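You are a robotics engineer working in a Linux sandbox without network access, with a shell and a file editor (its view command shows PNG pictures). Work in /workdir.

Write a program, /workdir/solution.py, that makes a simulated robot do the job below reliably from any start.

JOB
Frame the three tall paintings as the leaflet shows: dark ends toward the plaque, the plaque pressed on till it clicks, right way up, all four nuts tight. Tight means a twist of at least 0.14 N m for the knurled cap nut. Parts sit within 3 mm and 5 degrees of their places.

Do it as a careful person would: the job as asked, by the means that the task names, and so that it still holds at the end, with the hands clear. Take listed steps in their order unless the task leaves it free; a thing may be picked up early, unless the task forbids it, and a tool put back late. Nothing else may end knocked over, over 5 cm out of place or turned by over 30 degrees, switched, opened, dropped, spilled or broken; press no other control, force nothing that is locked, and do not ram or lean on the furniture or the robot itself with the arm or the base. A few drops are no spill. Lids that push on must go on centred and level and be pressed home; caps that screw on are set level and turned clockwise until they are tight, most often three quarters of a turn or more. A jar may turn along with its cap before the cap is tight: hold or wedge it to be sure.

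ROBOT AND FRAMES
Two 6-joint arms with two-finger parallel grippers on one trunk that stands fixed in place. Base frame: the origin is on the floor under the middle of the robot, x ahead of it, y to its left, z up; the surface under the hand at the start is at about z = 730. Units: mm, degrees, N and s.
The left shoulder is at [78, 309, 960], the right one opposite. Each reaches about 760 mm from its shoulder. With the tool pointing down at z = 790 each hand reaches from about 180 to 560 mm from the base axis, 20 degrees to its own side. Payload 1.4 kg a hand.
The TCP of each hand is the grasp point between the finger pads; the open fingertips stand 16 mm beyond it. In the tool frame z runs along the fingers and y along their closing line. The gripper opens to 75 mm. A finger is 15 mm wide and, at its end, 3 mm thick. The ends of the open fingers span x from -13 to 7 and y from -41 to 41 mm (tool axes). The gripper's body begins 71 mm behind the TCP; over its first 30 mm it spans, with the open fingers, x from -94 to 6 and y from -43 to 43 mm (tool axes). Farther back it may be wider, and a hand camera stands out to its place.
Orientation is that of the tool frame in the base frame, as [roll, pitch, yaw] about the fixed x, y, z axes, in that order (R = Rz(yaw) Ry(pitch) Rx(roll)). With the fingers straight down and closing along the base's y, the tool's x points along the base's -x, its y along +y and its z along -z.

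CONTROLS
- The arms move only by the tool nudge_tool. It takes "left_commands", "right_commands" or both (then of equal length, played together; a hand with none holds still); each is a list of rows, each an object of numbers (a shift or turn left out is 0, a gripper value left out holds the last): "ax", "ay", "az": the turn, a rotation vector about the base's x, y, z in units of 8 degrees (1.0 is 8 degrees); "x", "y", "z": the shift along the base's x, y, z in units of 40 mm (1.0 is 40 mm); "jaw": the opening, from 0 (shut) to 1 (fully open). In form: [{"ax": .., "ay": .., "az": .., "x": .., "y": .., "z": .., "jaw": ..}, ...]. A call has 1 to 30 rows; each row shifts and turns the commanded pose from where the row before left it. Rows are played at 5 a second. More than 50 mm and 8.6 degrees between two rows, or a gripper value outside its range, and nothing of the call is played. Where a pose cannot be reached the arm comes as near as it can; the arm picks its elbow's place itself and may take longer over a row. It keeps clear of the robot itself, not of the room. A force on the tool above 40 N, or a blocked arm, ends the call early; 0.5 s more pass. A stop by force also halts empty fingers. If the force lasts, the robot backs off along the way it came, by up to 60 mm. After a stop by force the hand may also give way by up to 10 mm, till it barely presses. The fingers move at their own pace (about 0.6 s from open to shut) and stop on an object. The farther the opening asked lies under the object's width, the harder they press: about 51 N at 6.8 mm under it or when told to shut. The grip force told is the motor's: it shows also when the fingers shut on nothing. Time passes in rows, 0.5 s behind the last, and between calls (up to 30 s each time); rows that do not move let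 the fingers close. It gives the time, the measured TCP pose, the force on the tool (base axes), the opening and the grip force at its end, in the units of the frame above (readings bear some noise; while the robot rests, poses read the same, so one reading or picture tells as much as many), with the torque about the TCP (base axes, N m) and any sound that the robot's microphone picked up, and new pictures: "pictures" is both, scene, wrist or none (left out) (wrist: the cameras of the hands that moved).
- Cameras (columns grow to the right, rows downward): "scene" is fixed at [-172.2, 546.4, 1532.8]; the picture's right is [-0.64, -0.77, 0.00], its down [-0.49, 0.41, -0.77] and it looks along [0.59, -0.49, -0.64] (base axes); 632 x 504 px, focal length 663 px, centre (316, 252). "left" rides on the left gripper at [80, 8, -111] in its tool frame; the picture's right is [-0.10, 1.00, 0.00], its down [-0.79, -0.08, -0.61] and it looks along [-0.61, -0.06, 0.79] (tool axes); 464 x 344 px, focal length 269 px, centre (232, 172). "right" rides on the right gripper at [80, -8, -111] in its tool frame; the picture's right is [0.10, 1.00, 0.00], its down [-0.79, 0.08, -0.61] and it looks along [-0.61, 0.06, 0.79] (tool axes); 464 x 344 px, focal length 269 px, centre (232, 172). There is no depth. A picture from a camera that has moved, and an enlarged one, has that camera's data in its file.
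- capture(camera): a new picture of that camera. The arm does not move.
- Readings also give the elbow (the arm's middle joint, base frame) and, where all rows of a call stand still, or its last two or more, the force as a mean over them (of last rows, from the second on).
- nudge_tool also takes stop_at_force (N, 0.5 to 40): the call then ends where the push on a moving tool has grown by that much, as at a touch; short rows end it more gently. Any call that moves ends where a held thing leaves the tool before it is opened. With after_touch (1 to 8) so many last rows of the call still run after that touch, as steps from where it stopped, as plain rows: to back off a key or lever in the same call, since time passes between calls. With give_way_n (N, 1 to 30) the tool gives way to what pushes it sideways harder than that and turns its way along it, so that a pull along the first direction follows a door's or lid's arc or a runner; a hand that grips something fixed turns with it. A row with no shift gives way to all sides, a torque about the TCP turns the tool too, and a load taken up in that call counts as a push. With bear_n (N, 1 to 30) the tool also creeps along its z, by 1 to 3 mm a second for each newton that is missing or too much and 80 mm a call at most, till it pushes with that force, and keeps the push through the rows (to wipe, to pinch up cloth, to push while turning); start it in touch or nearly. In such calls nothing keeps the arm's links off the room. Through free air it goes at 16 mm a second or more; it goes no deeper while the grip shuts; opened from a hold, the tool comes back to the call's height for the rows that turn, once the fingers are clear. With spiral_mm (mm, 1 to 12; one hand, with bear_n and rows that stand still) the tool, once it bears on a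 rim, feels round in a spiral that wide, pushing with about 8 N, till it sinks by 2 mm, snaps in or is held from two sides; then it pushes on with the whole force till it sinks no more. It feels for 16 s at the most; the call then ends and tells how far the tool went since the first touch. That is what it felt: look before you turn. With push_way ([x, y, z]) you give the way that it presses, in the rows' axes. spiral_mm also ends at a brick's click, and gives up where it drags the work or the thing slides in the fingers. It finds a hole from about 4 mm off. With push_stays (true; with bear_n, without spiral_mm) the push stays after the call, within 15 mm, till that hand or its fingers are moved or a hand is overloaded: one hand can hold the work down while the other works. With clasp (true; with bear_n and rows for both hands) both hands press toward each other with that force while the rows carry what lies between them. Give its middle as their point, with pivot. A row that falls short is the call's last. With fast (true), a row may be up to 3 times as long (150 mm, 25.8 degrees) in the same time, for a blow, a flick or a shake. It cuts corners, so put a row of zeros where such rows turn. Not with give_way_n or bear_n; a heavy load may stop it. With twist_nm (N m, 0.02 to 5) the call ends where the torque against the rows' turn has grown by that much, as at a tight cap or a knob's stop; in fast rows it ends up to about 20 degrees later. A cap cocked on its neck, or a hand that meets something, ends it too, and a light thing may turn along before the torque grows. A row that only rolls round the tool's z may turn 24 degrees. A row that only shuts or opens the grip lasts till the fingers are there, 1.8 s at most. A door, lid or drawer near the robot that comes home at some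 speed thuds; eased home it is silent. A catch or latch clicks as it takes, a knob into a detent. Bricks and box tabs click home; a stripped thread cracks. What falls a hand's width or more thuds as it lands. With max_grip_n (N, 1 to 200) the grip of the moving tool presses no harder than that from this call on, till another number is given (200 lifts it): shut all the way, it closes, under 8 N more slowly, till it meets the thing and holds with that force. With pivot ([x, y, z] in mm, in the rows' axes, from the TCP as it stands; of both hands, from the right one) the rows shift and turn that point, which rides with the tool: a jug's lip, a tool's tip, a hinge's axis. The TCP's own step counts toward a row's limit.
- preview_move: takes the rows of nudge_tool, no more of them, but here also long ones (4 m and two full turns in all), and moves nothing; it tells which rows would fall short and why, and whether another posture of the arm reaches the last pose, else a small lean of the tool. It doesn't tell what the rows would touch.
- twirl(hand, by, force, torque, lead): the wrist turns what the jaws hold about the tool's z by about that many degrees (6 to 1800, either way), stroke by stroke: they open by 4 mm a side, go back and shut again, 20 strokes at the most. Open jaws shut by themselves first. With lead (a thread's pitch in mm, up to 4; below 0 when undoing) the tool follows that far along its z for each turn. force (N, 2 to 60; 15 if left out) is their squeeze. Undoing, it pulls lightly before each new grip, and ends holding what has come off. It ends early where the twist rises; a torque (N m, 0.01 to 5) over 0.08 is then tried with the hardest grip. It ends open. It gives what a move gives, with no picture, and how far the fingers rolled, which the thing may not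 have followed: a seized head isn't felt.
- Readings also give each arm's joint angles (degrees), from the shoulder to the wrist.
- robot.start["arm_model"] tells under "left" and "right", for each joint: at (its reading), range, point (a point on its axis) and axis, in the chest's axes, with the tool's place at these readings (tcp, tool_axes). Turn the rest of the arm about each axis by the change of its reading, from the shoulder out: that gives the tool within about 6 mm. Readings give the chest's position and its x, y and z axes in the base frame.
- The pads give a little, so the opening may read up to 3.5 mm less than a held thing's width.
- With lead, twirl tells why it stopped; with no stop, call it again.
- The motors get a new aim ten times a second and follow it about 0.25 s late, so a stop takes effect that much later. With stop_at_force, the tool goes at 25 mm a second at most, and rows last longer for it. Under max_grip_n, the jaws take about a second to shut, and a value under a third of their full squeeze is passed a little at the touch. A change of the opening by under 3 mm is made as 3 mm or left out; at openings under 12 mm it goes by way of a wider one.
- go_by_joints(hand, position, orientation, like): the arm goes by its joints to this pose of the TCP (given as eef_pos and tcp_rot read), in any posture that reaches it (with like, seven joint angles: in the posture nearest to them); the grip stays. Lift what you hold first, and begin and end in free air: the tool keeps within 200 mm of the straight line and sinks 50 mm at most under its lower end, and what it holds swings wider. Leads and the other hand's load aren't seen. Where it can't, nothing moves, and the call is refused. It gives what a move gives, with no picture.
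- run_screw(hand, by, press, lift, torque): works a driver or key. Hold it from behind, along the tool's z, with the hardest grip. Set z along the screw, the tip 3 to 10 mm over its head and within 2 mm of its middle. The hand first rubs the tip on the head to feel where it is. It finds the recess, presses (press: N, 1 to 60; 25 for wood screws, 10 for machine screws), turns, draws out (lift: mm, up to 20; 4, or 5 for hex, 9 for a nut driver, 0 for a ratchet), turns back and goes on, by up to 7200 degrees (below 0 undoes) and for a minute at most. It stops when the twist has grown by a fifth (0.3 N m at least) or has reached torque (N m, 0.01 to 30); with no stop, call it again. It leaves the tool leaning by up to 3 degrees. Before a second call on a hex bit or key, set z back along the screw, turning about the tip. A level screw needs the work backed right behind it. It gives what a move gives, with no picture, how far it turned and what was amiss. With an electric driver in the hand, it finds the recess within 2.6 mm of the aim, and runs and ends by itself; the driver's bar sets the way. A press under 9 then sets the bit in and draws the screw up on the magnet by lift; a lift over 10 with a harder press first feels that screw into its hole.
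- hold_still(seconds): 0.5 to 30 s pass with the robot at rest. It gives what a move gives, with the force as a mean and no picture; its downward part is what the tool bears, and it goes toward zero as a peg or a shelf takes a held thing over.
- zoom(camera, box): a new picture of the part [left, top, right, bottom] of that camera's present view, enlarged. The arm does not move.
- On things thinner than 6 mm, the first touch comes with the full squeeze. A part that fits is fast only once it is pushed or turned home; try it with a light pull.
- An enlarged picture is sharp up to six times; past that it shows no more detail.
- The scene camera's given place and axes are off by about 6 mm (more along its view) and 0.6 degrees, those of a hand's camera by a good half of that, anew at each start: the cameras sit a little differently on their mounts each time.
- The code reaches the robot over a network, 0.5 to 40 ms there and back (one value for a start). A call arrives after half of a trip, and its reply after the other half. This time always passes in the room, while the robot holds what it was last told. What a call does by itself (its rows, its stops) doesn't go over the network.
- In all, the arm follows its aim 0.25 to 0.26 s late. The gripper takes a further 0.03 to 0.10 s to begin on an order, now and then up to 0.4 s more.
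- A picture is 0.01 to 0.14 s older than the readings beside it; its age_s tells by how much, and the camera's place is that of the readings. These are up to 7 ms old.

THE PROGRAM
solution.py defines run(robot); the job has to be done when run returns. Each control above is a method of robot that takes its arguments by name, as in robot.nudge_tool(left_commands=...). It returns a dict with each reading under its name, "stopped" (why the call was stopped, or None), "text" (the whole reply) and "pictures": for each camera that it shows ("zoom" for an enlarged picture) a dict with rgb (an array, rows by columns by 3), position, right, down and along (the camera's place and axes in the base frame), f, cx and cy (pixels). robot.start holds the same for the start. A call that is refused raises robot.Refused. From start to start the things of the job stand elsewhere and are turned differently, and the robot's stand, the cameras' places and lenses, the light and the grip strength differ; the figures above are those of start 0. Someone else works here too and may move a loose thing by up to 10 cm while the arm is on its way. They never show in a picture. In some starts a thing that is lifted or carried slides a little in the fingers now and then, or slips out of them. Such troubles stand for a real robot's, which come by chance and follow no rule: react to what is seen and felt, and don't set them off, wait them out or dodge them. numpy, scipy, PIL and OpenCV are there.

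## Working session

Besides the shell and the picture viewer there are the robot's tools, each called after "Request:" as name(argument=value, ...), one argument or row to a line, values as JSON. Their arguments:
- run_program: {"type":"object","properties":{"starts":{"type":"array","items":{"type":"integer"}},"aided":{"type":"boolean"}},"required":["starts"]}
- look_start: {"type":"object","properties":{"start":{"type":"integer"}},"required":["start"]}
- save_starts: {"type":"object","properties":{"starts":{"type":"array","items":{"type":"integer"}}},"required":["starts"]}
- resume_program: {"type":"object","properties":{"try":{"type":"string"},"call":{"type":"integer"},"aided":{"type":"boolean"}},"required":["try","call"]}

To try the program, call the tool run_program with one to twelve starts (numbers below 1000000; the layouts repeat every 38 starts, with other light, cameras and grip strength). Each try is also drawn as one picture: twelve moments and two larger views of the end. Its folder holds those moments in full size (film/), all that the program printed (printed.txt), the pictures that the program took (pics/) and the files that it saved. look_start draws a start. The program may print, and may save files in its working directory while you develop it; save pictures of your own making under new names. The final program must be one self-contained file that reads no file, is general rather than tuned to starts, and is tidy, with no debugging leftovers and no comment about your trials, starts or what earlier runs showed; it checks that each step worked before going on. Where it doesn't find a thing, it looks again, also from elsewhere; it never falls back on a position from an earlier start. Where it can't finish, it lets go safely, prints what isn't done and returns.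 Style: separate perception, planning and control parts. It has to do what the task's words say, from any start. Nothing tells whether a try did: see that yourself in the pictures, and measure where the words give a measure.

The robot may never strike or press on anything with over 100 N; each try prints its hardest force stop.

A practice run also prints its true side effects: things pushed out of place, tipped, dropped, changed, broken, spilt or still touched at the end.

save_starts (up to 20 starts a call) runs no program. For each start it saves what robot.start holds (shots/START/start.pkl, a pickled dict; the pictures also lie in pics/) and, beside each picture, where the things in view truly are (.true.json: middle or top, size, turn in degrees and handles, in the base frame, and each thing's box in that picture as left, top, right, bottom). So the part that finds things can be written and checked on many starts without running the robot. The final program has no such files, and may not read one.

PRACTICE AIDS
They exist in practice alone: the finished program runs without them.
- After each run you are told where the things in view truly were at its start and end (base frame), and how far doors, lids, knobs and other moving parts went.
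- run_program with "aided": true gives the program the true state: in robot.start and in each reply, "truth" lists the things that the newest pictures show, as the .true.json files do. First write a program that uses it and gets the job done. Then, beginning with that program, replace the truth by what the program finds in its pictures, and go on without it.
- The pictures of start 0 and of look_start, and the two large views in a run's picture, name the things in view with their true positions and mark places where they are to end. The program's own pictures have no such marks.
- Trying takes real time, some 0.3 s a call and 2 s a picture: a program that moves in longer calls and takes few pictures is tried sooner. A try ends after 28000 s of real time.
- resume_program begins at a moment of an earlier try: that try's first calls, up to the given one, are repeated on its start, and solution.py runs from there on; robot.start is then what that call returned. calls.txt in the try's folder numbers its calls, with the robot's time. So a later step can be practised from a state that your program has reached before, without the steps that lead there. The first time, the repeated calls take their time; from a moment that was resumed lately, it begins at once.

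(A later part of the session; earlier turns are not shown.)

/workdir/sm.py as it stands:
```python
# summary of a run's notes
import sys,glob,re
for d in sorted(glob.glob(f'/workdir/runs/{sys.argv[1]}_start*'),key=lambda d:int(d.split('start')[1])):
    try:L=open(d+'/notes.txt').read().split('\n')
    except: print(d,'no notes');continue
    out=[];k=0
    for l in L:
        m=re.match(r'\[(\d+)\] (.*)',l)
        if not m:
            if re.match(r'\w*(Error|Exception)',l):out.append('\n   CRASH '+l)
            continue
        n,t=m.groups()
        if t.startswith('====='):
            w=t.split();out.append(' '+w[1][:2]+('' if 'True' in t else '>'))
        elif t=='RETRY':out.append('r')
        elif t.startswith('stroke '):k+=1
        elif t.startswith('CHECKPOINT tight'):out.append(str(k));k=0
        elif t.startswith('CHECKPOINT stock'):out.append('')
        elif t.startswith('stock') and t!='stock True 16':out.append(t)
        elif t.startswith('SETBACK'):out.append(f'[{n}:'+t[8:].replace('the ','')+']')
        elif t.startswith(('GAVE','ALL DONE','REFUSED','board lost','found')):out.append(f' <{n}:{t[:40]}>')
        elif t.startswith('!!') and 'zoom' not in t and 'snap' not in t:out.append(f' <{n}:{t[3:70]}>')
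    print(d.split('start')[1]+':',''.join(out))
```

```bash
cd /workdir; ls; wc -l src/*.py; cp -r src src_031; python3 sm.py 031 | head -150
```

```text
an1.py
an10.py
an11.py
an12.py
an13.py
an14.py
an15.py
an16.py
an17.py
an18.py
an19.py
an2.py
an20.py
an21.py
an22.py
an23.py
an24.py
an25.py
an26.py
an27.py
an28.py
an29.py
an3.py
an30.py
an31.py
an32.py
an33.py
an34.py
an35.py
an36.py
an4.py
an40.py
an41.py
an5.py
an50.py
an51.py
an52.py
an53.py
an54.py
an55.py
an56.py
an5b.py
an6.py
an60.py
an61.py
an62.py
an63.py
an7.py
an8.py
an9.py
build.sh
cal.pkl
dev.py
devp.py
e1.py
e2.py
e3.py
e4.py
e5.py
e6.py
e7.py
ed.py
fake.py
final.sh
fits.pkl
fits2.pkl
fits3.pkl
kin0.py
lay.py
lib41.py
lib53.py
mont.py
mp.py
nn.sh
pics
plot.py
pv.py
runs
shots
sm.py
solution.py
src
src_027
src_030
start0
truth.py
v
   146 src/a_geom.py
   224 src/b_shapes.py
   129 src/c_track.py
   271 src/d_world.py
    56 src/dev_fit.py
   100 src/dev_main.py
    17 src/dev_rec.py
   281 src/e_find.py
    20 src/exp10.py
    16 src/exp11.py
    16 src/exp12.py
    13 src/exp13.py
    17 src/exp14.py
    34 src/exp15.py
    31 src/exp16.py
    31 src/exp17.py
    22 src/exp18.py
    22 src/exp19.py
    46 src/exp2.py
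    27 src/exp20.py
    46 src/exp3.py
    43 src/exp4.py
    53 src/exp5.py
    33 src/exp6.py
    11 src/exp7.py
    14 src/exp8.py
    15 src/exp9.py
   469 src/f_plan.py
   206 src/g_control.py
   661 src/h_job.py
  3070 total
38:  cl cl[178:cleat is no longer where it was] <218:found cleat [ 343.82 -325.29  743.76] 1.> cl cl or pi bl pl> pl lo> lo lo sh sh nu12 nu12 nu12 nu> nu> nu12 <2108:ALL DONE []>
39:  cl cl cl or pi bl pl <520:found long rail [429.85 418.8  750.3 ] 0> lo lo shr sh nu12 nu> nu12 nu12 nu12 <1972:ALL DONE []>
42:  cl cl cl or> or pi> pi bl> bl plrr lo lo sh sh nu12 nu12 nu12 nu[1991:a nut doesn't run down its stud]15 <2042:ALL DONE []>
45:  cl> cl cl cl or pi bl pl> plr lo> lo>[613:fingers missed long rail] lo lo sh> sh sh nu> nu11 nu11 nu16 nu12 <2099:ALL DONE []>
47:  cl cl cl or> or pi> pi bl> bl pl lo> lo lo> lor sh sh> sh nu12 nu15 nu> nu12 nu12 <2220:ALL DONE []>
48:  cl cl[232:no cleat can be taken][240:no cleat can be taken][248:no cleat can be taken][256:no cleat can be taken][264:no cleat can be taken][272:no cleat can be taken] cl or pi bl plrr lo lo> lo sh sh nu> nu> nu12 nu11 nu <1587:nudge_tool None ["left hand out of reach, approached as far as the >[1595:nut isn't seen on its stud]12 nu[1781:nut is no longer where it was] <1803:nudge_tool None ["left hand out of reach, approached as far as the >[1805:arm got stuck on its way] <1902:found nut [272.23 287.39 737.95] 1.1 Tru> nu11 <2191:ALL DONE []>
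52:  sh> cl cl cl[273:cleat is no longer where it was] <309:found cleat [ 459.91 -294.35  743.61] 0.> cl or pi bl pl lo lo sh> shr sh> sh nu> nu> nu12 nu11 nu15 nu12 <2202:ALL DONE []>
56:  cl clr <283:found cleat [ 458.83 -330.62  744.48] 1.> clrr or> or pi bl[534:blue painting is no longer where it was] bl pl lo lo sh> shr sh nu20 nu12 nu> nu12 nu> nu <2115:hold_still stopped (right hand): the force on the tool passed its l>[2117:nut isn't seen on its stud] <2118:nudge_tool None ['stops so far: 1, the hardest at 40 N']> <2119:nudge_tool None ['stops so far: 1, the hardest at 40 N']> <2120:nudge_tool None ['stops so far: 1, the hardest at 40 N']> <2121:nudge_tool None ['stops so far: 1, the hardest at 40 N']> <2122:go_by_joints None ['stops so far: 1, the hardest at 40 N']> <2123:hold_still None ['stops so far: 1, the hardest at 40 N']> <2125:nudge_tool None ['stops so far: 1, the hardest at 40 N']> <2126:go_by_joints None ['stops so far: 1, the hardest at 40 N']> <2127:hold_still None ['stops so far: 1, the hardest at 40 N']> <2130:nudge_tool None ['stops so far: 1, the hardest at 40 N']> <2131:go_by_joints None ['stops so far: 1, the hardest at 40 N']> <2132:hold_still None ['stops so far: 1, the hardest at 40 N']> <2135:nudge_tool None ['stops so far: 1, the hardest at 40 N']> <2136:go_by_joints None ['stops so far: 1, the hardest at 40 N']> <2137:hold_still None ['stops so far: 1, the hardest at 40 N']> <2140:nudge_tool None ['stops so far: 1, the hardest at 40 N']> <2141:nudge_tool None ['stops so far: 1, the hardest at 40 N']> <2142:nudge_tool None ['stops so far: 1, the hardest at 40 N']> <2143:nudge_tool None ['stops so far: 1, the hardest at 40 N']> <2144:nudge_tool None ['stops so far: 1, the hardest at 40 N']> <2145:nudge_tool None ['stops so far: 1, the hardest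 at 40 N']> <2146:nudge_tool None ['stops so far: 1, the hardest at 40 N']> <2147:nudge_tool None ['stops so far: 1, the hardest at 40 N']> <2148:nudge_tool None ['stops so far: 1, the hardest at 40 N']> <2149:go_by_joints None ['stops so far: 1, the hardest at 40 N']> <2150:hold_still None ['stops so far: 1, the hardest at 40 N']> <2153:nudge_tool None ['stops so far: 1, the hardest at 40 N']> <2154:nudge_tool None ['stops so far: 1, the hardest at 40 N']> <2155:nudge_tool None ['stops so far: 1, the hardest at 40 N']> <2156:nudge_tool None ['stops so far: 1, the hardest at 40 N']> <2157:nudge_tool None ['stops so far: 1, the hardest at 40 N']> <2158:nudge_tool None ['stops so far: 1, the hardest at 40 N']> <2159:nudge_tool None ['stops so far: 1, the hardest at 40 N']> <2160:nudge_tool None ['stops so far: 1, the hardest at 40 N']> <2161:nudge_tool None ['stops so far: 1, the hardest at 40 N']>[2161:fingers missed nut] <2162:nudge_tool None ['stops so far: 1, the hardest at 40 N']> <2163:nudge_tool None ['stops so far: 1, the hardest at 40 N']> <2164:nudge_tool None ['stops so far: 1, the hardest at 40 N']> <2165:nudge_tool None ['stops so far: 1, the hardest at 40 N']> <2166:go_by_joints None ['stops so far: 1, the hardest at 40 N']> <2167:hold_still None ['stops so far: 1, the hardest at 40 N']> <2169:nudge_tool None ['stops so far: 1, the hardest at 40 N']> <2170:go_by_joints None ['stops so far: 1, the hardest at 40 N']> <2171:hold_still None ['stops so far: 1, the hardest at 40 N']> <2174:nudge_tool None ['stops so far: 1, the hardest at 40 N']> <2175:nudge_tool None ['stops so far: 1, the hardest at 40 N']> <2176:nudge_tool None ['stops so far: 1, the hardest at 40 N']> <2177:nudge_tool None ['stops so far: 1, the hardest at 40 N']> <2178:nudge_tool None ['stops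 so far: 1, the hardest at 40 N']> <2179:nudge_tool None ['stops so far: 1, the hardest at 40 N']> <2180:nudge_tool None ['stops so far: 1, the hardest at 40 N']> <2181:nudge_tool None ['stops so far: 1, the hardest at 40 N']> <2182:nudge_tool None ['stops so far: 1, the hardest at 40 N']> <2183:nudge_tool None ['stops so far: 1, the hardest at 40 N']> <2184:nudge_tool None ['stops so far: 1, the hardest at 40 N']> <2185:nudge_tool None ['stops so far: 1, the hardest at 40 N']> <2186:go_by_joints None ['stops so far: 1, the hardest at 40 N']> <2187:hold_still None ['stops so far: 1, the hardest at 40 N']> <2190:nudge_tool None ['stops so far: 1, the hardest at 40 N']> <2191:nudge_tool None ['stops so far: 1, the hardest at 40 N']> <2192:nudge_tool None ['stops so far: 1, the hardest at 40 N']> <2193:nudge_tool None ['stops so far: 1, the hardest at 40 N']> <2194:nudge_tool None ['stops so far: 1, the hardest at 40 N']> <2195:nudge_tool None ['stops so far: 1, the hardest at 40 N']> <2196:nudge_tool None ['stops so far: 1, the hardest at 40 N']> <2197:nudge_tool None ['stops so far: 1, the hardest at 40 N']> <2198:nudge_tool None ['stops so far: 1, the hardest at 40 N']> <2199:nudge_tool None ['stops so far: 1, the hardest at 40 N']> <2200:nudge_tool None ['stops so far: 1, the hardest at 40 N']> <2201:nudge_tool None ['stops so far: 1, the hardest at 40 N']> <2202:go_by_joints None ['stops so far: 1, the hardest at 40 N']> <2203:hold_still None ['stops so far: 1, the hardest at 40 N']> <2206:nudge_tool None ['stops so far: 1, the hardest at 40 N']> <2207:nudge_tool None ['stops so far: 1, the hardest at 40 N']> <2208:nudge_tool None ['stops so far: 1, the hardest at 40 N']> <2209:nudge_tool None ['stops so far: 1, the hardest at 40 N']> <2210:nudge_tool None ['stops so far: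 1, the hardest at 40 N']> <2211:nudge_tool None ['stops so far: 1, the hardest at 40 N']> <2212:nudge_tool None ['stops so far: 1, the hardest at 40 N']> <2213:nudge_tool None ['stops so far: 1, the hardest at 40 N']> <2214:nudge_tool None ['stops so far: 1, the hardest at 40 N']> <2215:nudge_tool None ['stops so far: 1, the hardest at 40 N']> <2216:nudge_tool None ['stops so far: 1, the hardest at 40 N']> <2217:nudge_tool None ['stops so far: 1, the hardest at 40 N']> <2218:go_by_joints None ['stops so far: 1, the hardest at 40 N']> <2219:hold_still stopped (right hand): the force on the tool passed its l>[2221:nut isn't seen on its stud] <2222:nudge_tool stopped in row 1 (right hand): the force on the tool pas> <2223:go_by_joints None ['stops so far: 3, the hardest at 40 N']> <2224:hold_still None ['stops so far: 3, the hardest at 40 N']>[2224:arm was stopped (stopped in row 1 (right hand): force on tool passed its limit at 40 N (readings are from after stop); commanded pose is now measured one)] <2225:nudge_tool None ['stops so far: 3, the hardest at 40 N']> <2226:nudge_tool None ['stops so far: 3, the hardest at 40 N']> <2227:nudge_tool stopped in row 4 (right hand): the force on the tool pas> <2228:go_by_joints None ['stops so far: 4, the hardest at 40 N']> <2229:hold_still None ['stops so far: 4, the hardest at 40 N']>[2229:arm was stopped (stopped in row 4 (right hand): force on tool passed its limit at 40 N (readings are from after stop); commanded pose is now measured one)] <2230:nudge_tool None ['stops so far: 4, the hardest at 40 N']> <2231:nudge_tool None ['stops so far: 4, the hardest at 40 N']> <2232:nudge_tool stopped in row 4 (right hand): the force on the tool pas> <2233:go_by_joints None ['stops so far: 5, the hardest at 40 N']> <2234:hold_still None ['stops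 so far: 5, the hardest at 40 N']>[2234:arm was stopped (stopped in row 4 (right hand): force on tool passed its limit at 40 N (readings are from after stop); commanded pose is now measured one)] <2235:nudge_tool None ['stops so far: 5, the hardest at 40 N']> <2236:nudge_tool None ['stops so far: 5, the hardest at 40 N']> <2237:nudge_tool stopped in row 5 (right hand): the force on the tool pas> <2238:go_by_joints None ['stops so far: 6, the hardest at 40 N']> <2239:hold_still None ['stops so far: 6, the hardest at 40 N']>[2239:arm was stopped (stopped in row 5 (right hand): force on tool passed its limit at 40 N (readings are from after stop); commanded pose is now measured one)] <2240:nudge_tool None ['stops so far: 6, the hardest at 40 N']> <2241:nudge_tool None ['stops so far: 6, the hardest at 40 N']> <2242:nudge_tool stopped in row 7 (right hand): the force on the tool pas> <2243:go_by_joints None ['stops so far: 7, the hardest at 40 N']> <2244:hold_still None ['stops so far: 7, the hardest at 40 N']>[2244:arm was stopped (stopped in row 7 (right hand): force on tool passed its limit at 40 N (readings are from after stop); commanded pose is now measured one)] <2245:nudge_tool None ['stops so far: 7, the hardest at 40 N']> <2246:nudge_tool None ['stops so far: 7, the hardest at 40 N']> <2247:nudge_tool stopped in row 5 (right hand): the force on the tool pas> <2248:go_by_joints None ['stops so far: 8, the hardest at 40 N']> <2249:hold_still None ['stops so far: 8, the hardest at 40 N']>[2249:arm was stopped (stopped in row 5 (right hand): force on tool passed its limit at 40 N (readings are from after stop); commanded pose is now measured one)] <2250:nudge_tool None ['stops so far: 8, the hardest at 40 N']> <2251:nudge_tool None ['stops so far: 8, the hardest at 40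 N']> <2252:nudge_tool stopped in row 5 (right hand): the force on the tool pas> <2253:go_by_joints None ['stops so far: 9, the hardest at 40 N']> <2254:hold_still None ['stops so far: 9, the hardest at 40 N']>[2254:arm was stopped (stopped in row 5 (right hand): force on tool passed its limit at 40 N (readings are from after stop); commanded pose is now measured one)] <2255:nudge_tool None ['stops so far: 9, the hardest at 40 N']> <2256:nudge_tool None ['stops so far: 9, the hardest at 40 N']> <2257:nudge_tool stopped in row 4 (right hand): the force on the tool pas> <2258:go_by_joints None ['stops so far: 10, the hardest at 40 N']> <2259:hold_still None ['stops so far: 10, the hardest at 40 N']>[2259:arm was stopped (stopped in row 4 (right hand): force on tool passed its limit at 40 N (readings are from after stop); commanded pose is now measured one)] <2260:nudge_tool None ['stops so far: 10, the hardest at 40 N']> <2261:nudge_tool None ['stops so far: 10, the hardest at 40 N']> <2262:nudge_tool stopped in row 5 (right hand): the force on the tool pas> <2263:go_by_joints None ['stops so far: 11, the hardest at 40 N']> <2264:hold_still None ['stops so far: 11, the hardest at 40 N']> <2265:nudge_tool None ['stops so far: 11, the hardest at 40 N']> <2266:nudge_tool stopped in row 1 (right hand): the force on the tool pas> <2267:go_by_joints None ['stops so far: 12, the hardest at 40 N']> <2268:hold_still None ['stops so far: 12, the hardest at 40 N']> <2269:nudge_tool None ['stops so far: 12, the hardest at 40 N']> <2270:go_by_joints None ['stops so far: 12, the hardest at 40 N']> <2271:hold_still None ['stops so far: 12, the hardest at 40 N']> <2272:nudge_tool None ['stops so far: 12, the hardest at 40 N']> <2273:go_by_joints None ['stops so far: 12, the hardest at 40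 N']> <2274:hold_still None ['stops so far: 12, the hardest at 40 N']> <2276:nudge_tool None ['stops so far: 12, the hardest at 40 N']> <2277:go_by_joints None ['stops so far: 12, the hardest at 40 N']> <2278:hold_still None ['stops so far: 12, the hardest at 40 N']> <2280:nudge_tool None ['stops so far: 12, the hardest at 40 N']> <2281:go_by_joints None ['stops so far: 12, the hardest at 40 N']> <2282:hold_still None ['stops so far: 12, the hardest at 40 N']> <2284:nudge_tool None ['stops so far: 12, the hardest at 40 N']> <2285:go_by_joints None ['stops so far: 12, the hardest at 40 N']> <2286:hold_still None ['stops so far: 12, the hardest at 40 N']> <2286:GAVE UP ["a nut isn't fitted"]>
65:  lo> cl cl cl or pi bl pl[466:plaque is no longer where it was] <505:found plaque [ 423.53 -402.74  744.57] 2> plrr[574:hand is far from where it should be] plrrrrrrrr[727:plaque won't go on] pl> pl lo lo shrrrr sh nu> nu12 nu11 nu11 nu12 <2352:ALL DONE []>
67:  cl cl cl or> or pi> pi bl> bl pl[562:fingers missed plaque][605:plaque's title can't be read][645:plaque's title can't be read][685:plaque's title can't be read][725:plaque's title can't be read][765:plaque's title can't be read][805:plaque's title can't be read][845:plaque's title can't be read][885:plaque's title can't be read][925:plaque's title can't be read][965:plaque's title can't be read][1005:plaque's title can't be read] <1023:GAVE UP ["a plaque isn't fitted", "a lon>
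72:  cl cl cl or pi bl plrrrrr lor lo> lo <814:found short rail [484.29 196.41 749.87] > sh> sh sh nu> nu12 nu12 nu16 nu11 <2163:ALL DONE []>
73: stock True 15 sh> cl cl <449:found cleat [589.74 588.84 734.26] 1.83 > <672:found cleat [591.06 588.   733.87] 2.13 > <797:found cleat [592.57 588.15 733.77] 1.78 > <927:found cleat [591.37 588.81 732.66] 1.72 > <1057:found cleat [592.55 587.02 735.1 ] 12.19> <1187:found cleat [592.88 588.46 732.24] 1.19 > <1317:found cleat [577.96 350.32 772.62] 5.66 > <1447:found cleat [589.02 588.09 732.27] 1.69 > <1688:GAVE UP ["a cleat isn't fitted", "a oran>
```

```bash
cd /workdir; cat src/h_job.py
```

```text
# ======================================================================
# Looking about: where to point the cameras, and what to conclude
# ======================================================================

# Points on the right half of the table that the survey looks at, with the hand's yaw and lean; the left half mirrors them.
SURVEY = [(330, -430, -20, -15), (520, -430, -10, 0), (520, -220, 5, 0), (330, -220, 10, -15), (350, -20, 30, -10),
          (500, 0, 30, 0), (440, 0, 85, -20), (450, -130, 85, -20), (460, -260, 85, -20), (460, -380, 80, -20),
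          (440, -490, 70, -20)]


class Lookout:
    def __init__(self, world, arms):
        self.world, self.arms = world, arms

    def survey(self, shift=0):
        views = []
        for hand in sorted(BASES, key=lambda hand: hand != self.arms.hand):
            side = 1 if hand == 'right' else -1
            self.arms.use(hand)
            for x, y, yaw, lean in SURVEY:
                T = vantage(self.world, hand, np.array([x + shift, y * side, TABLE_Z + 15]), yaw * side, lean, 290)
                if T is not None:
                    self.arms.travel(T, opening=FULL_OPENING)
                    views.append(self.arms.look())
        return views

    def take_stock(self):
        """Finds the board, the parts and what stands around them. Returns whether there is a board to work on."""
        world, views = self.world, []
        for shift in (0, 50, -40):
            views += self.survey(shift)
            for hand in BASES:
                world.fit_mount([view for view in views if view.hand == hand])
            if world.casts or find_board(world, views):
                for hand in BASES:
                    world.casts[hand] = colour_cast([world.aim(view) for view in views if view.hand == hand], world.board)
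                for _ in range(2):
                    lacking = Counter(slot.kind for slot in SLOTS) - Counter(thing.kind for thing in world.things)
                    find_parts(world, views, lacking.elements())
                if find_fixtures(world, views):
                    for thing in world.loose_parts():
                        feel_ground(world, thing)
                    return True
        return False

    def look_at(self, point, distance, turn=0):
        """A view of a point, with the working hand if that is near enough, else with the other; or None."""
        def remoteness(hand):
            return np.linalg.norm(point[:2] - BASES[hand][:2]) - 150 * (hand == self.arms.hand)

        for hand in sorted(BASES, key=remoteness):
            x, y, _ = point - BASES[hand]
            T = vantage(self.world, hand, point, np.degrees(np.arctan2(y, x)) + turn, 0, distance)
            if T is not None:
                self.arms.use(hand)
                self.arms.travel(T, opening=FULL_OPENING)
                return self.arms.look()
        return None

    def pictures(self, thing, view=None):
        """A view from where the hand is and, of a small thing, an enlarged one."""
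        view = view or self.arms.look()
        return [view] + ([self.arms.close_up(view, thing.middle, 2.2)] if thing.shape.size[0] < 70 else [])

    def watch(self, thing, views=None):
        """Observes a thing, the board with its parts and what is near the hand. Returns the thing's match."""
        world, assembly = self.world, self.world.assembly()
        shown = assembly + [other for other in world.things if other not in assembly
                            and (other is thing or np.linalg.norm(other.middle - self.arms.tool.T[:3, 3]) < 150)]
        for other in shown:
            world.loosen(other, other.slack() * 0.04 ** 2)
        tallies = world.absorb(views or self.pictures(thing), shown, restless=True)
        tallies[0] = tallies[:len(assembly)].sum(0)
        return match_of(tallies[shown.index(thing)])

    def track(self, thing, views=None):
        """Observes a thing that must show, and looks farther afield if it doesn't match. Returns whether it is seen."""
        views = views or self.pictures(thing)
        for widen in (0, 5):
            self.world.loosen(thing, thing.slack() * widen)
            if (self.watch(thing, views) or 0) > least_match(thing.kind):
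                return True
        return False

    def examine(self, thing):
        """Looks from close by, and from several sides if need be, how a loose part lies. Returns whether it is there."""
        world, views, match = self.world, [], None
        for turn in (0, 60, -60):
            view = self.look_at(thing.middle, 170 + thing.shape.size[0] / 3, turn)
            if view:
                pictures = self.pictures(thing, view)
                match = self.watch(thing, pictures)
                views.append(pictures[-1])
            if tilt_of(thing.T) < 5 and (len(views) > 1 if thing.kind == 'nut' else (match or 0) > 0.62):
                break
        views, others = [world.aim(view) for view in views], world.bodies(thing)
        known = agreement(views, thing.kind, thing.T, others)
        match, T = identify(views, thing.kind, (*thing.middle[:2], yaw_of(thing.T)), others, lowest(thing.kind, thing.T) - TABLE_Z)
        note('examine', thing.kind, thing.middle, tilt_of(thing.T), len(views), known, match, tilt_of(T), T[:3, 3])
        if match > known + 0.02:
            world.put(thing, None, T, found_spread(thing.kind))
            world.absorb(views, [thing])
        if views and max(known, match) < least_match(thing.kind):
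            return False
        feel_ground(world, thing)
        if thing.kind == 'plaque' and upright(thing):
            self.read_title(thing, views)
        return True

    def read_title(self, plaque, views):
        """Turns the plaque's frame so that its title reads along x."""
        reads = sum(reading_way(view, plaque) for view in views)
        for turn in (40, -40, 80, -80):
            note('reads', reads)
            if abs(reads) > 0.35:
                self.world.put(plaque, None, plaque.T @ flat_pose(0, 0, 0, 180 * (reads < 0)), (1, 1, 0.5, 0.3, 0.3, 1))
                return
            view = self.look_at(plaque.middle, 190, turn)
            reads += reading_way(self.pictures(plaque, view)[-1], plaque) if view else 0
        raise Setback("the plaque's title can't be read")

    def look_around(self, point):
        spots = [(0, 0, 0), (-70, 0, 0), (0, 90, 50), (70, 0, 0), (0, -90, -50)]
        views = [self.look_at(np.array([point[0] + x, point[1] + y, TABLE_Z + 15]), 270, turn) for x, y, turn in spots]
        return [view for view in views if view]

    def keep_board(self):
        """Makes sure of the board's place, and searches for it if it has been moved."""
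        board = self.world.board
        view = self.look_at(board.middle, 290)
        if view and self.track(board, [view]):
            return
        note('board lost')
        if not (find_board(self.world, self.look_around(board.middle)) or find_board(self.world, self.survey())):
            raise Setback("the board can't be found")

    def search(self, kind, near=None):
        """Looks for a loose part around a point, then everywhere. Returns whether it was found."""
        world, count = self.world, len(self.world.things)
        for wide in (False, True) if near is not None else (True,):
            if wide:
                views, area = self.survey(np.random.uniform(-40, 50)), True
            else:
                views, area = self.look_around(near), np.hypot(MAP_X - near[0], MAP_Y - near[1]) < 190
            find_parts(world, views, [kind], area, (TRAY_TOP / 2, PEG_TOP, PAINTING_TOP))
            if len(world.things) > count:
                note('found', kind, world.things[-1].middle, tilt_of(world.things[-1].T), wide)
                return True
        return False

    def nut_height(self, nut):
        """How high a nut that the hand hovers over stands above its seat."""
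        world = self.world
        world.loosen(nut, nut.doubt((0.1, 0.1, 0.5, 0.3, 0.3, 0)))
        world.loosen(world.board, world.board.slack() * 0.03)
        if (self.watch(nut) or 0) < least_match('nut'):
            world.put(nut, None, nut.T, found_spread('nut'))
            raise Setback("the nut isn't seen on its stud")
        return nut.local[2, 3] - NUT_SEAT

    def doubtful(self):
        """Looks the frame over from three sides. Returns the fitted parts that don't show where they should."""
        parts = self.world.assembly()
        views = [self.look_at(self.world.board.middle, 270, turn) for turn in (0, 55, -55)]
        tallies = self.world.absorb([view for view in views if view], parts, restless=True)
        note('final', [match_of(tally) for tally in tallies])
        return [part for part, tally in zip(parts, tallies) if tally[1] > 60 and match_of(tally) < 0.25]

    def seated(self, thing, slot):
        """Looks, from here and from aside, whether a part that was let go sits in its slot."""
        self.watch(thing)
        for turn in (50, -50):
            view = self.look_at(thing.middle, 190 + thing.shape.size[0] / 3, turn)
            match = view and self.watch(thing, [view])
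            note('seated?', match, offset(self.world, thing, nearest_place(self.world, slot, thing.T)))
            if (match or 0) > least_match(thing.kind) + 0.1 and sits_in(self.world, thing, slot):
                return True
        return False


# ======================================================================
# Handling: taking, setting down and fitting the parts
# ======================================================================


# The squeeze (N) with which nuts are turned, and the twist (N m) beyond that of free turning that shows them tight.
TURNING_GRIP, TIGHT_TWIST = 36.0, 0.18
# Where a part is aimed at each attempt, in mm: along the fingers' pads, across them, and the swing of its ends.
AIMS = [(0, 0, 0), (0, 0, 0), (0.8, 0, 0), (-0.8, 0, 0), (0, 0.5, 0.4), (0, -0.5, -0.4), (1.4, 0.2, -0.4), (-1.4, -0.2, 0.4)]


class Fitter:
    def __init__(self, world, arms, lookout):
        self.world, self.arms, self.lookout = world, arms, lookout
        self.held, self.grasp, self.origin = None, None, None
        self.caught, self.clicked = False, False

    def follow(self, thing, planned):
        """Looks at a thing that the hand is about to take; if it shows, it must still be where the plan had it."""
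        match = self.lookout.watch(thing)
        note('follow', match, step_between(planned, thing.T))
        if match is not None and match < least_match(thing.kind) or np.linalg.norm(thing.T[:3, 3] - planned[:3, 3]) > 8:
            raise Setback(f'the {thing.kind} is no longer where it was')

    def close_on(self, thing, grasp, lift):
        arms, planned = self.arms, thing.T

        def above(height):
            return raised(levelled(thing) @ grasp.local, height)

        arms.use(grasp.hand)
        arms.travel(above(lift), opening=grasp.opening)
        self.follow(thing, planned)
        arms.glide(above(21))
        gap, along = (grasp.opening - grasp.width) / 2, 1.5 if thing.kind == 'nut' else 3
        for height, tolerances in ((16, (4, gap / 3, 3)), (0, (along, max(gap / 2, 1.5), 1.5))):
            self.follow(thing, planned)
            arms.servo(above(height), pad_gauge(above(height), tolerances))
        self.follow(thing, planned)
        if arms.miss(above(0), pad_gauge(above(0), (along + 3, gap + 1, 4))) > 1:
            raise Setback(f"the fingers didn't get around the {thing.kind}")
        self.pinch(thing, grasp)

    def pinch(self, thing, grasp, squeeze=200):
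        self.arms.grip(0, squeeze)
        if not -4.5 < self.arms.opening - grasp.width < 2.5:
            note('grip', self.arms.opening - grasp.width)
            self.arms.grip(grasp.opening)
            raise Setback(f'the fingers missed the {thing.kind}')

    def hold(self, thing, grasp):
        """Takes in that the thing now rides with the hand, squared up between the fingers."""
        tool, nominal = self.arms.tool, inv(grasp.local)
        step = step_between(nominal, inv(tool.T) @ thing.T) * (1, 0, 1, 0, 1, 0)
        self.world.put(thing, tool, moved(nominal, step), (0.7, 0.25, 0.45, 0.5, 0.7, 0.4), PAD)
        self.held, self.grasp, self.caught = thing, grasp, False

    def pick(self, thing, grasp):
        lift = carry_lift(thing.kind, thing.T)
        thing.tried.append(grasp)
        self.close_on(thing, grasp, lift)
        self.origin = thing.T
        self.hold(thing, grasp)
        self.arms.withdraw(lift)
        self.check_hold()

    def hand_over(self, meeting, grasp):
        """Holds the part still in the air, and has the other hand take it."""
        arms, thing, giver = self.arms, self.held, self.arms.hand
        arms.travel(meeting @ inv(thing.local), thing)
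        self.check_hold()
        arms.use(grasp.hand, park=False)
        try:
            self.close_on(thing, grasp, HANDOVER_LIFT)
        except Setback:
            arms.glide(raised(meeting @ grasp.local, HANDOVER_LIFT))
            arms.use(giver)
            raise
        self.hold(thing, grasp)
        arms.use(giver, park=False)
        try:
            arms.grip(45)
            arms.glide(arms.tool.T @ pose(-BACK_OFF * EZ))
        finally:
            arms.use(grasp.hand)
        self.check_hold()

    def check_hold(self):
        """Looks at the held part, which may have slid in the fingers or out of them."""
        thing = self.held
        if self.arms.opening < self.grasp.width - 6:
            raise Setback(f'the {thing.kind} slipped out of the fingers')
        if not self.lookout.track(thing):
            raise Setback(f"the {thing.kind} doesn't sit well in the fingers")

    def carry(self, goal):
        self.arms.travel(raised(goal, carry_lift(self.held.kind, goal)) @ inv(self.held.local), self.held)

    def release(self):
        """Opens the fingers as far as there is room and lifts the hand."""
        arms, thing = self.arms, self.held
        arms.grip(Scene(self.world, thing).best_opening(arms.tool.T, self.grasp.width)[1])
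        self.world.put(thing, None, fallen(thing.kind, thing.T), found_spread(thing.kind))
        self.held = None
        arms.withdraw(carry_lift(thing.kind, thing.T))

    def set_down(self, goal):
        arms, thing = self.arms, self.held
        self.carry(goal)
        self.lookout.watch(thing)
        arms.glide(raised(goal, 9) @ inv(thing.local))
        T = raised(goal, 3) @ inv(thing.local)
        arms.servo(T, pad_gauge(T, (4, 4, 2)), 2)
        arms.press(lowest(thing.kind, thing.T) - lowest(thing.kind, goal) + 1.5, 0, thing.T)
        note('set down', step_between(goal, thing.T))
        self.release()

    def let_go(self):
        """After a setback: lifts the hand, and puts what it still holds in a free place or back where it came from."""
        arms, thing = self.arms, self.held
        if thing and arms.opening < 5:
            T, self.held = thing.T, None
            self.world.put(thing, None, flat_pose(*T[:2, 3], TABLE_Z + TRAY_TOP / 2, yaw_of(T)), found_spread(thing.kind))
< truncated lines 306-344 >
...()
        for looks in range(4):
            goal = shifted(world.board.T @ place @ aim, (*4 * slant, entry + 4))
            T = goal @ inv(thing.local)
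            measure = gauge(T, goal, tolerances, slant)
            if looks and arms.miss(T, measure) < 1.3:
                break
            arms.servo(T, measure, 4)
            self.check_hold()
        arms.press(offset(world, thing, place)[2] - entry + beyond, 2, thing.T)
        self.feel_pivot()

    def gauge_nut(self, slot, place, across):
        """Rests the held nut's rim on the tip of its stud. That tells its distance, which the camera judges poorly."""
        world, nut = self.world, self.held
        self.land(slot, place, pose(5 * across), beyond=4)
        miss = slot.entry - place[2, 3] - offset(world, nut, place)[2]
        ray = np.r_[unit(nut.local[:3, 3] - world.cameras[self.arms.hand].local[:3, 3]), 0, 0, 0]
        if abs(miss) < 3.5:
            world.loosen(nut, 4 * np.outer(ray, ray))
            world.constrain(nut, np.eye(6)[2] * miss, (999, 999, 0.2, 999, 999, 999))
        note('gauged', miss, offset(world, nut, place))

    def went_on(self, slot, place):
        """Whether the part that has landed has sunk onto its pegs, pins or studs, if need be after a shake."""
        def sunk():
            return slot.entry - place[2, 3] - top_end(self.world, self.held, place) > (1.8 if slot.kind == 'nut' else 2.5)

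        if not sunk():
            self.arms.press(1, 3, self.held.T, shake=True)
            self.feel_pivot()
        return sunk()

    def feel_pivot(self):
        """Looks at the held part after a push, which may have tipped it in the fingers."""
        self.world.loosen(self.held, self.held.doubt((0.2, 0, 0.2, 0, 1, 0), PAD))
        self.check_hold()

    def lower(self, place):
        """Follows pegs or studs down. Returns whether both ends of the part came along."""
        world, arms, thing = self.world, self.arms, self.held
        while (height := offset(world, thing, place)[2]) > 3.5:
            arms.glide(raised(world.board.T @ place, max(height - 13, 0)) @ inv(thing.local), pace=5)
            if offset(world, thing, place)[2] > max(height - 9, 2.5):
                arms.press(2, 3, thing.T, shake=True)
            self.feel_pivot()
            if top_end(world, thing, place) > max(height - 2.5, 4):
                return False
        return True

    def press_home(self):
        """Presses the plaque ever harder until it clicks. Returns whether it did."""
        snaps = self.arms.snaps
        for force in (10, 15, 19, 23, 27, 32):
            with contextlib.suppress(Setback):
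                self.arms.press(0.5, force, self.held.T)
            self.caught = self.clicked = self.arms.snaps > snaps
            if self.clicked:
                break
        return self.clicked

    def stroke(self, nut, turn, limit=None, drag=np.zeros(3)):
        """Turns the gripped nut clockwise; given a limit, in short steps until that twist is held. Returns the twists."""
        arms, T, centre = self.arms, self.arms.tool.T, nut.T[:3, 3]
        step, rate, twists = turn / (turn // 15 if limit else 1), drag / turn - EZ * PITCH / 360, []
        with contextlib.suppress(Setback):
            for done in np.arange(0, turn - 1, step):
                arms.swivel(shifted(swung(T, centre, -done), done * rate), centre + done * rate, -step, step * rate)
                twists.append(arms.twist)
                if limit and np.sum(np.array(twists) > limit) == 3:
                    break
        return np.array(twists)

    def tighten(self, nut):
        """Screws a nut down, stroke by stroke, until it resists. The grip slips well before the thread could strip."""
        world, arms, plan = self.world, self.arms, plan_stroke(self.world, nut)
        if plan is None:
            raise Setback("a nut can't be reached for turning")
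        grasp, turn = plan
        note('strokes', grasp.hand, turn, round(np.degrees(np.arcsin(grasp.local[2, 0]))))

        def above(height):
            return raised(flat_pose(*nut.T[:3, 3], yaw) @ grasp.local, height)

        yaw, home, recent = yaw_of(levelled(nut)), None, int(np.ceil(900 / turn))
        heights, idle, resisted = [], [0.1], 0
        arms.use(grasp.hand)
        arms.travel(above(25), opening=grasp.opening)
        while len(heights) < 6 * recent:
            heights.append(self.lookout.nut_height(nut))
            stalled, low = len(heights) > recent and heights[-1 - recent] - heights[-1] < 0.6, heights[-1] < 2.5
            if stalled and not low:
                raise Setback("a nut doesn't run down its stud")
            # A stroke that is off centre drags the light frame along; the next one drags it back.
            home = nut.middle if home is None else home
            drag = np.clip(0.7 * (home - nut.middle), -3.5, 3.5) * (1, 1, 0)
            arms.servo(above(np.clip(1.5 - heights[-1], -1.5, 0.7)), pad_gauge(above(0), (1.5, 2, 1.5)))
            self.pinch(nut, grasp, TURNING_GRIP * (1.4 if stalled else 1))
            limit = np.median(idle) + TIGHT_TWIST if low else None
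            twists = self.stroke(nut, turn, limit, drag)
            note('stroke', heights[-1], twists, arms.opening, yaw_of(world.board.T), drag[:2])
            arms.grip(grasp.opening)
            if low:
                resisted += np.sum(twists > limit)
            else:
                idle += list(twists)
            if resisted >= 3 or low and np.sum(twists > limit) >= 2:
                world.loosen(world.board, world.board.slack() * 0.2)
                arms.withdraw(30)
                self.lookout.nut_height(nut)
                return
            turned = wrap(yaw_of(above(0)) - yaw_of(arms.tool.T) - 120) + 120
            arms.steer(raised(arms.tool.T, 7), pad_gauge(arms.tool.T, (2, 2, 3)))
            arms.swivel(swung(above(7), nut.middle, -turned), nut.middle, turned)
            arms.sync(arms.command)
        raise Setback("a nut doesn't get tight")

    def drive_home(self, place):
        """Takes a part that has gone on the rest of its way, or a nut onto its thread. Returns whether that worked."""
        arms, thing = self.arms, self.held
        if thing.kind == 'nut':
            turn = free_turn(Scene(self.world, thing), arms.hand, arms.tool.T, thing.middle, arms.opening + 2)
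            self.caught = True
            self.stroke(thing, max(turn, 20))
            return True
        if not self.lower(place):
            return False
        if thing.kind == 'plaque':
            return self.press_home()
        arms.press(1, 2, thing.T)
        return True

    def fit(self, slot, goal):
        """Puts the held part into its slot and lets go."""
        world, arms, thing = self.world, self.arms, self.held
        place = nearest_place(world, slot, goal)
        self.carry(world.board.T @ place)
        if not self.lookout.track(world.board):
            raise Setback('the board is no longer where it was')
        self.check_hold()
        across = unit((inv(world.board.T @ place) @ arms.tool.T)[:3, 1] * (1, 1, 0))
        drift = np.zeros(3)
        for attempt, (ahead, aside, swing) in enumerate(AIMS):
            if not Scene(world, thing).allows(arms.hand, world.board.T @ place @ inv(thing.local), self.grasp.width):
                raise Setback(f'the {thing.kind} has slid too far in the fingers')
            if slot.kind == 'nut' and attempt % 4 == 0:
                self.gauge_nut(slot, place, across)
            aim = ahead * np.cross(across, EZ) + aside * across
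            self.land(slot, place, flat_pose(*aim - drift, np.degrees(swing / max(thing.shape.size[0] / 2, 30))))
            drift = np.clip(drift + 0.5 * (offset(world, thing, place)[:3] - aim) * (1, 1, 0), -1.5, 1.5)
            if self.went_on(slot, place) and self.drive_home(place):
                break
            note('RETRY')
        else:
            raise Setback(f"the {thing.kind} won't go on")
        self.release()
        if slot.kind == 'nut':
            world.put(thing, world.board, raised(slot.local, THREAD_LENGTH), (0.3, 0.3, 0.7, 0.5, 0.5, 0.1))
        else:
            world.put(thing, world.board, place, (0.8, 0.8, 0.7, 0.5, 0.4, 0.5))


# ======================================================================
# The job
# ======================================================================


class Job:
    def __init__(self, robot):
        self.world = World()
        self.arms = Arms(robot, self.world)
        self.lookout = Lookout(self.world, self.arms)
        self.fitter = Fitter(self.world, self.arms, self.lookout)
        self.mishaps = Setback, robot.Refused, ValueError, IndexError
        self.filled = 0

    def persist(self, step, *arguments, tries=10):
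        """Repeats a step, which returns whether it is through, and recovers from setbacks. Returns whether it got through."""
        unsure = False
        for _ in range(tries):
            try:
                if unsure:
                    self.fitter.let_go()
                    self.lookout.keep_board()
                    unsure = False
                if step(*arguments):
                    return True
            except self.mishaps as setback:
                unsure = True
                note('SETBACK', setback)
                print('Trying again:', setback)
        return False

    def seek(self, thing):
        """Forgets how a loose part lay, and searches for it."""
        self.world.things.remove(thing)
        self.lookout.search(thing.kind, thing.middle)

    def confirmed(self, thing):
        """Whether a loose part lies where it is known to be; if not, it is searched for."""
        there = self.lookout.examine(thing)
        if not there:
            self.seek(thing)
        return there

    def move(self, thing, leg):
        """Sets a loose part down elsewhere."""
        self.fitter.pick(thing, leg.grasp)
        thing.relayed = upright(thing)
        if leg.taker:
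            self.fitter.hand_over(leg.goal, leg.taker)
            self.fitter.put_aside()
        else:
            self.fitter.set_down(leg.goal)
        thing.tried.clear()
        self.lookout.watch(thing)

    def bring_board_near(self):
        """One step towards a board within easy reach: a part out of its way, or the slide itself."""
        world = self.world
        goal = working_pose(world)
        step = step_between(world.board.T, goal)
        note('board', world.board.T[:3, 3], yaw_of(world.board.T), step)
        if np.linalg.norm(step[:2]) < 18 and abs(step[5]) < 9:
            return True
        way = board_hull(world.board.T, goal)
        for thing in world.loose_parts():
            if Scene.gap([(shape, inv(T)) for shape, T in way], apply(thing.T, thing.shape.points) * (1, 1, 0) + EZ * (TABLE_Z + 5)) < 5:
                if self.confirmed(thing):
                    leg = plan_rest(world, thing, Scene(world, thing).picks(), as_it_lies(thing), keep_out=way)
                    if leg is None:
                        raise Setback(f"the {thing.kind} can't be taken out of the board's way")
                    note('=====', thing.kind, leg.grasp.hand, False, leg.cost, leg.goal[:3, 3], tilt_of(leg.goal))
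                    self.move(thing, leg)
                return False
        leg = plan_slide(world, goal)
        if leg is None:
            raise Setback("the board's pegs are out of reach")
        self.fitter.slide_board(leg)
        self.lookout.watch(world.board)
        return False

    def bring(self, slot):
        """One leg of a part's way into the slot. Returns the part once it sits there."""
        world, goal = self.world, self.world.board.T @ slot.local
        parts = [thing for thing in world.things if thing.kind == slot.kind and not thing.fitted]
        if not parts:
            self.lookout.search(slot.kind)
            return None
        for thing in sorted(parts, key=lambda thing: turn_of(thing, goal)):
            if thing.parent is None and not self.confirmed(thing):
                return None
            if sits_in(world, thing, slot) and (slot.kind != 'plaque' or self.fitter.clicked):
                local = inv(world.board.T) @ thing.T
                world.put(thing, world.board, raised(slot.local, local[2, 3] - NUT_SEAT) if slot.kind == 'nut' else local, (0.5,) * 6)
                return thing
            leg, final = plan_leg(world, thing, slot)
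            if leg:
                break
        else:
            raise Setback(f'no {slot.kind} can be taken')
        note('=====', slot.kind, leg.grasp.hand, final, leg.cost, leg.grasp.opening, round(np.degrees(np.arcsin(leg.grasp.local[2, 0]))), leg.goal[:3, 3], tilt_of(leg.goal))
        if not final:
            self.move(thing, leg)
            return None
        self.fitter.pick(thing, leg.grasp)
        self.fitter.fit(slot, leg.goal)
        if slot.kind == 'nut' or self.lookout.seated(thing, slot) or slot.kind == 'plaque':
            return thing
        world.put(thing, None, thing.T, found_spread(thing.kind))
        raise Setback(f"the {slot.kind} doesn't sit right")

    def fill(self, slot):
        """One step towards a slot that is filled for good. Returns whether it is."""
        world, thing = self.world, self.bring(slot)
        if thing is None:
            return False
        if slot.kind == 'nut':
            self.fitter.tighten(thing)
        if slot.kind.endswith('painting'):
            cleats = [other for other in world.things if other.kind == 'cleat']
            world.things.remove(min(cleats, key=lambda cleat: np.linalg.norm(cleat.middle - thing.middle)))
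        thing.fitted = True
        self.filled += 1
        return True

    def work(self):
        """Does the leaflet's steps in their order, as far as they succeed."""
        self.arms.park_both()
        if not self.persist(self.lookout.take_stock, tries=2):
            return
        self.persist(self.bring_board_near)
        for slot in SLOTS:
            if not self.persist(self.fill, slot, tries=12):
                return

    def inspect(self):
        """Returns what isn't done, or doesn't look so."""
        faults = [f"a {slot.kind} isn't fitted" for slot in SLOTS[self.filled:]]
        if self.filled:
            with contextlib.suppress(*self.mishaps):
                faults += [f"a {part.kind} isn't seen in its place" for part in self.lookout.doubtful()]
        return faults

    def retire(self):
        """Puts down whatever is still held and takes the hands clear."""
        for step in (self.fitter.let_go, self.fitter.let_go, self.arms.park):
            with contextlib.suppress(*self.mishaps):
                step()


def run(robot):
    job = Job(robot)
    job.work()
    job.retire()
    faults = job.inspect()
    job.retire()
    print('Not done: ' + '; '.join(faults) if faults else 'The triptych is framed.')
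```

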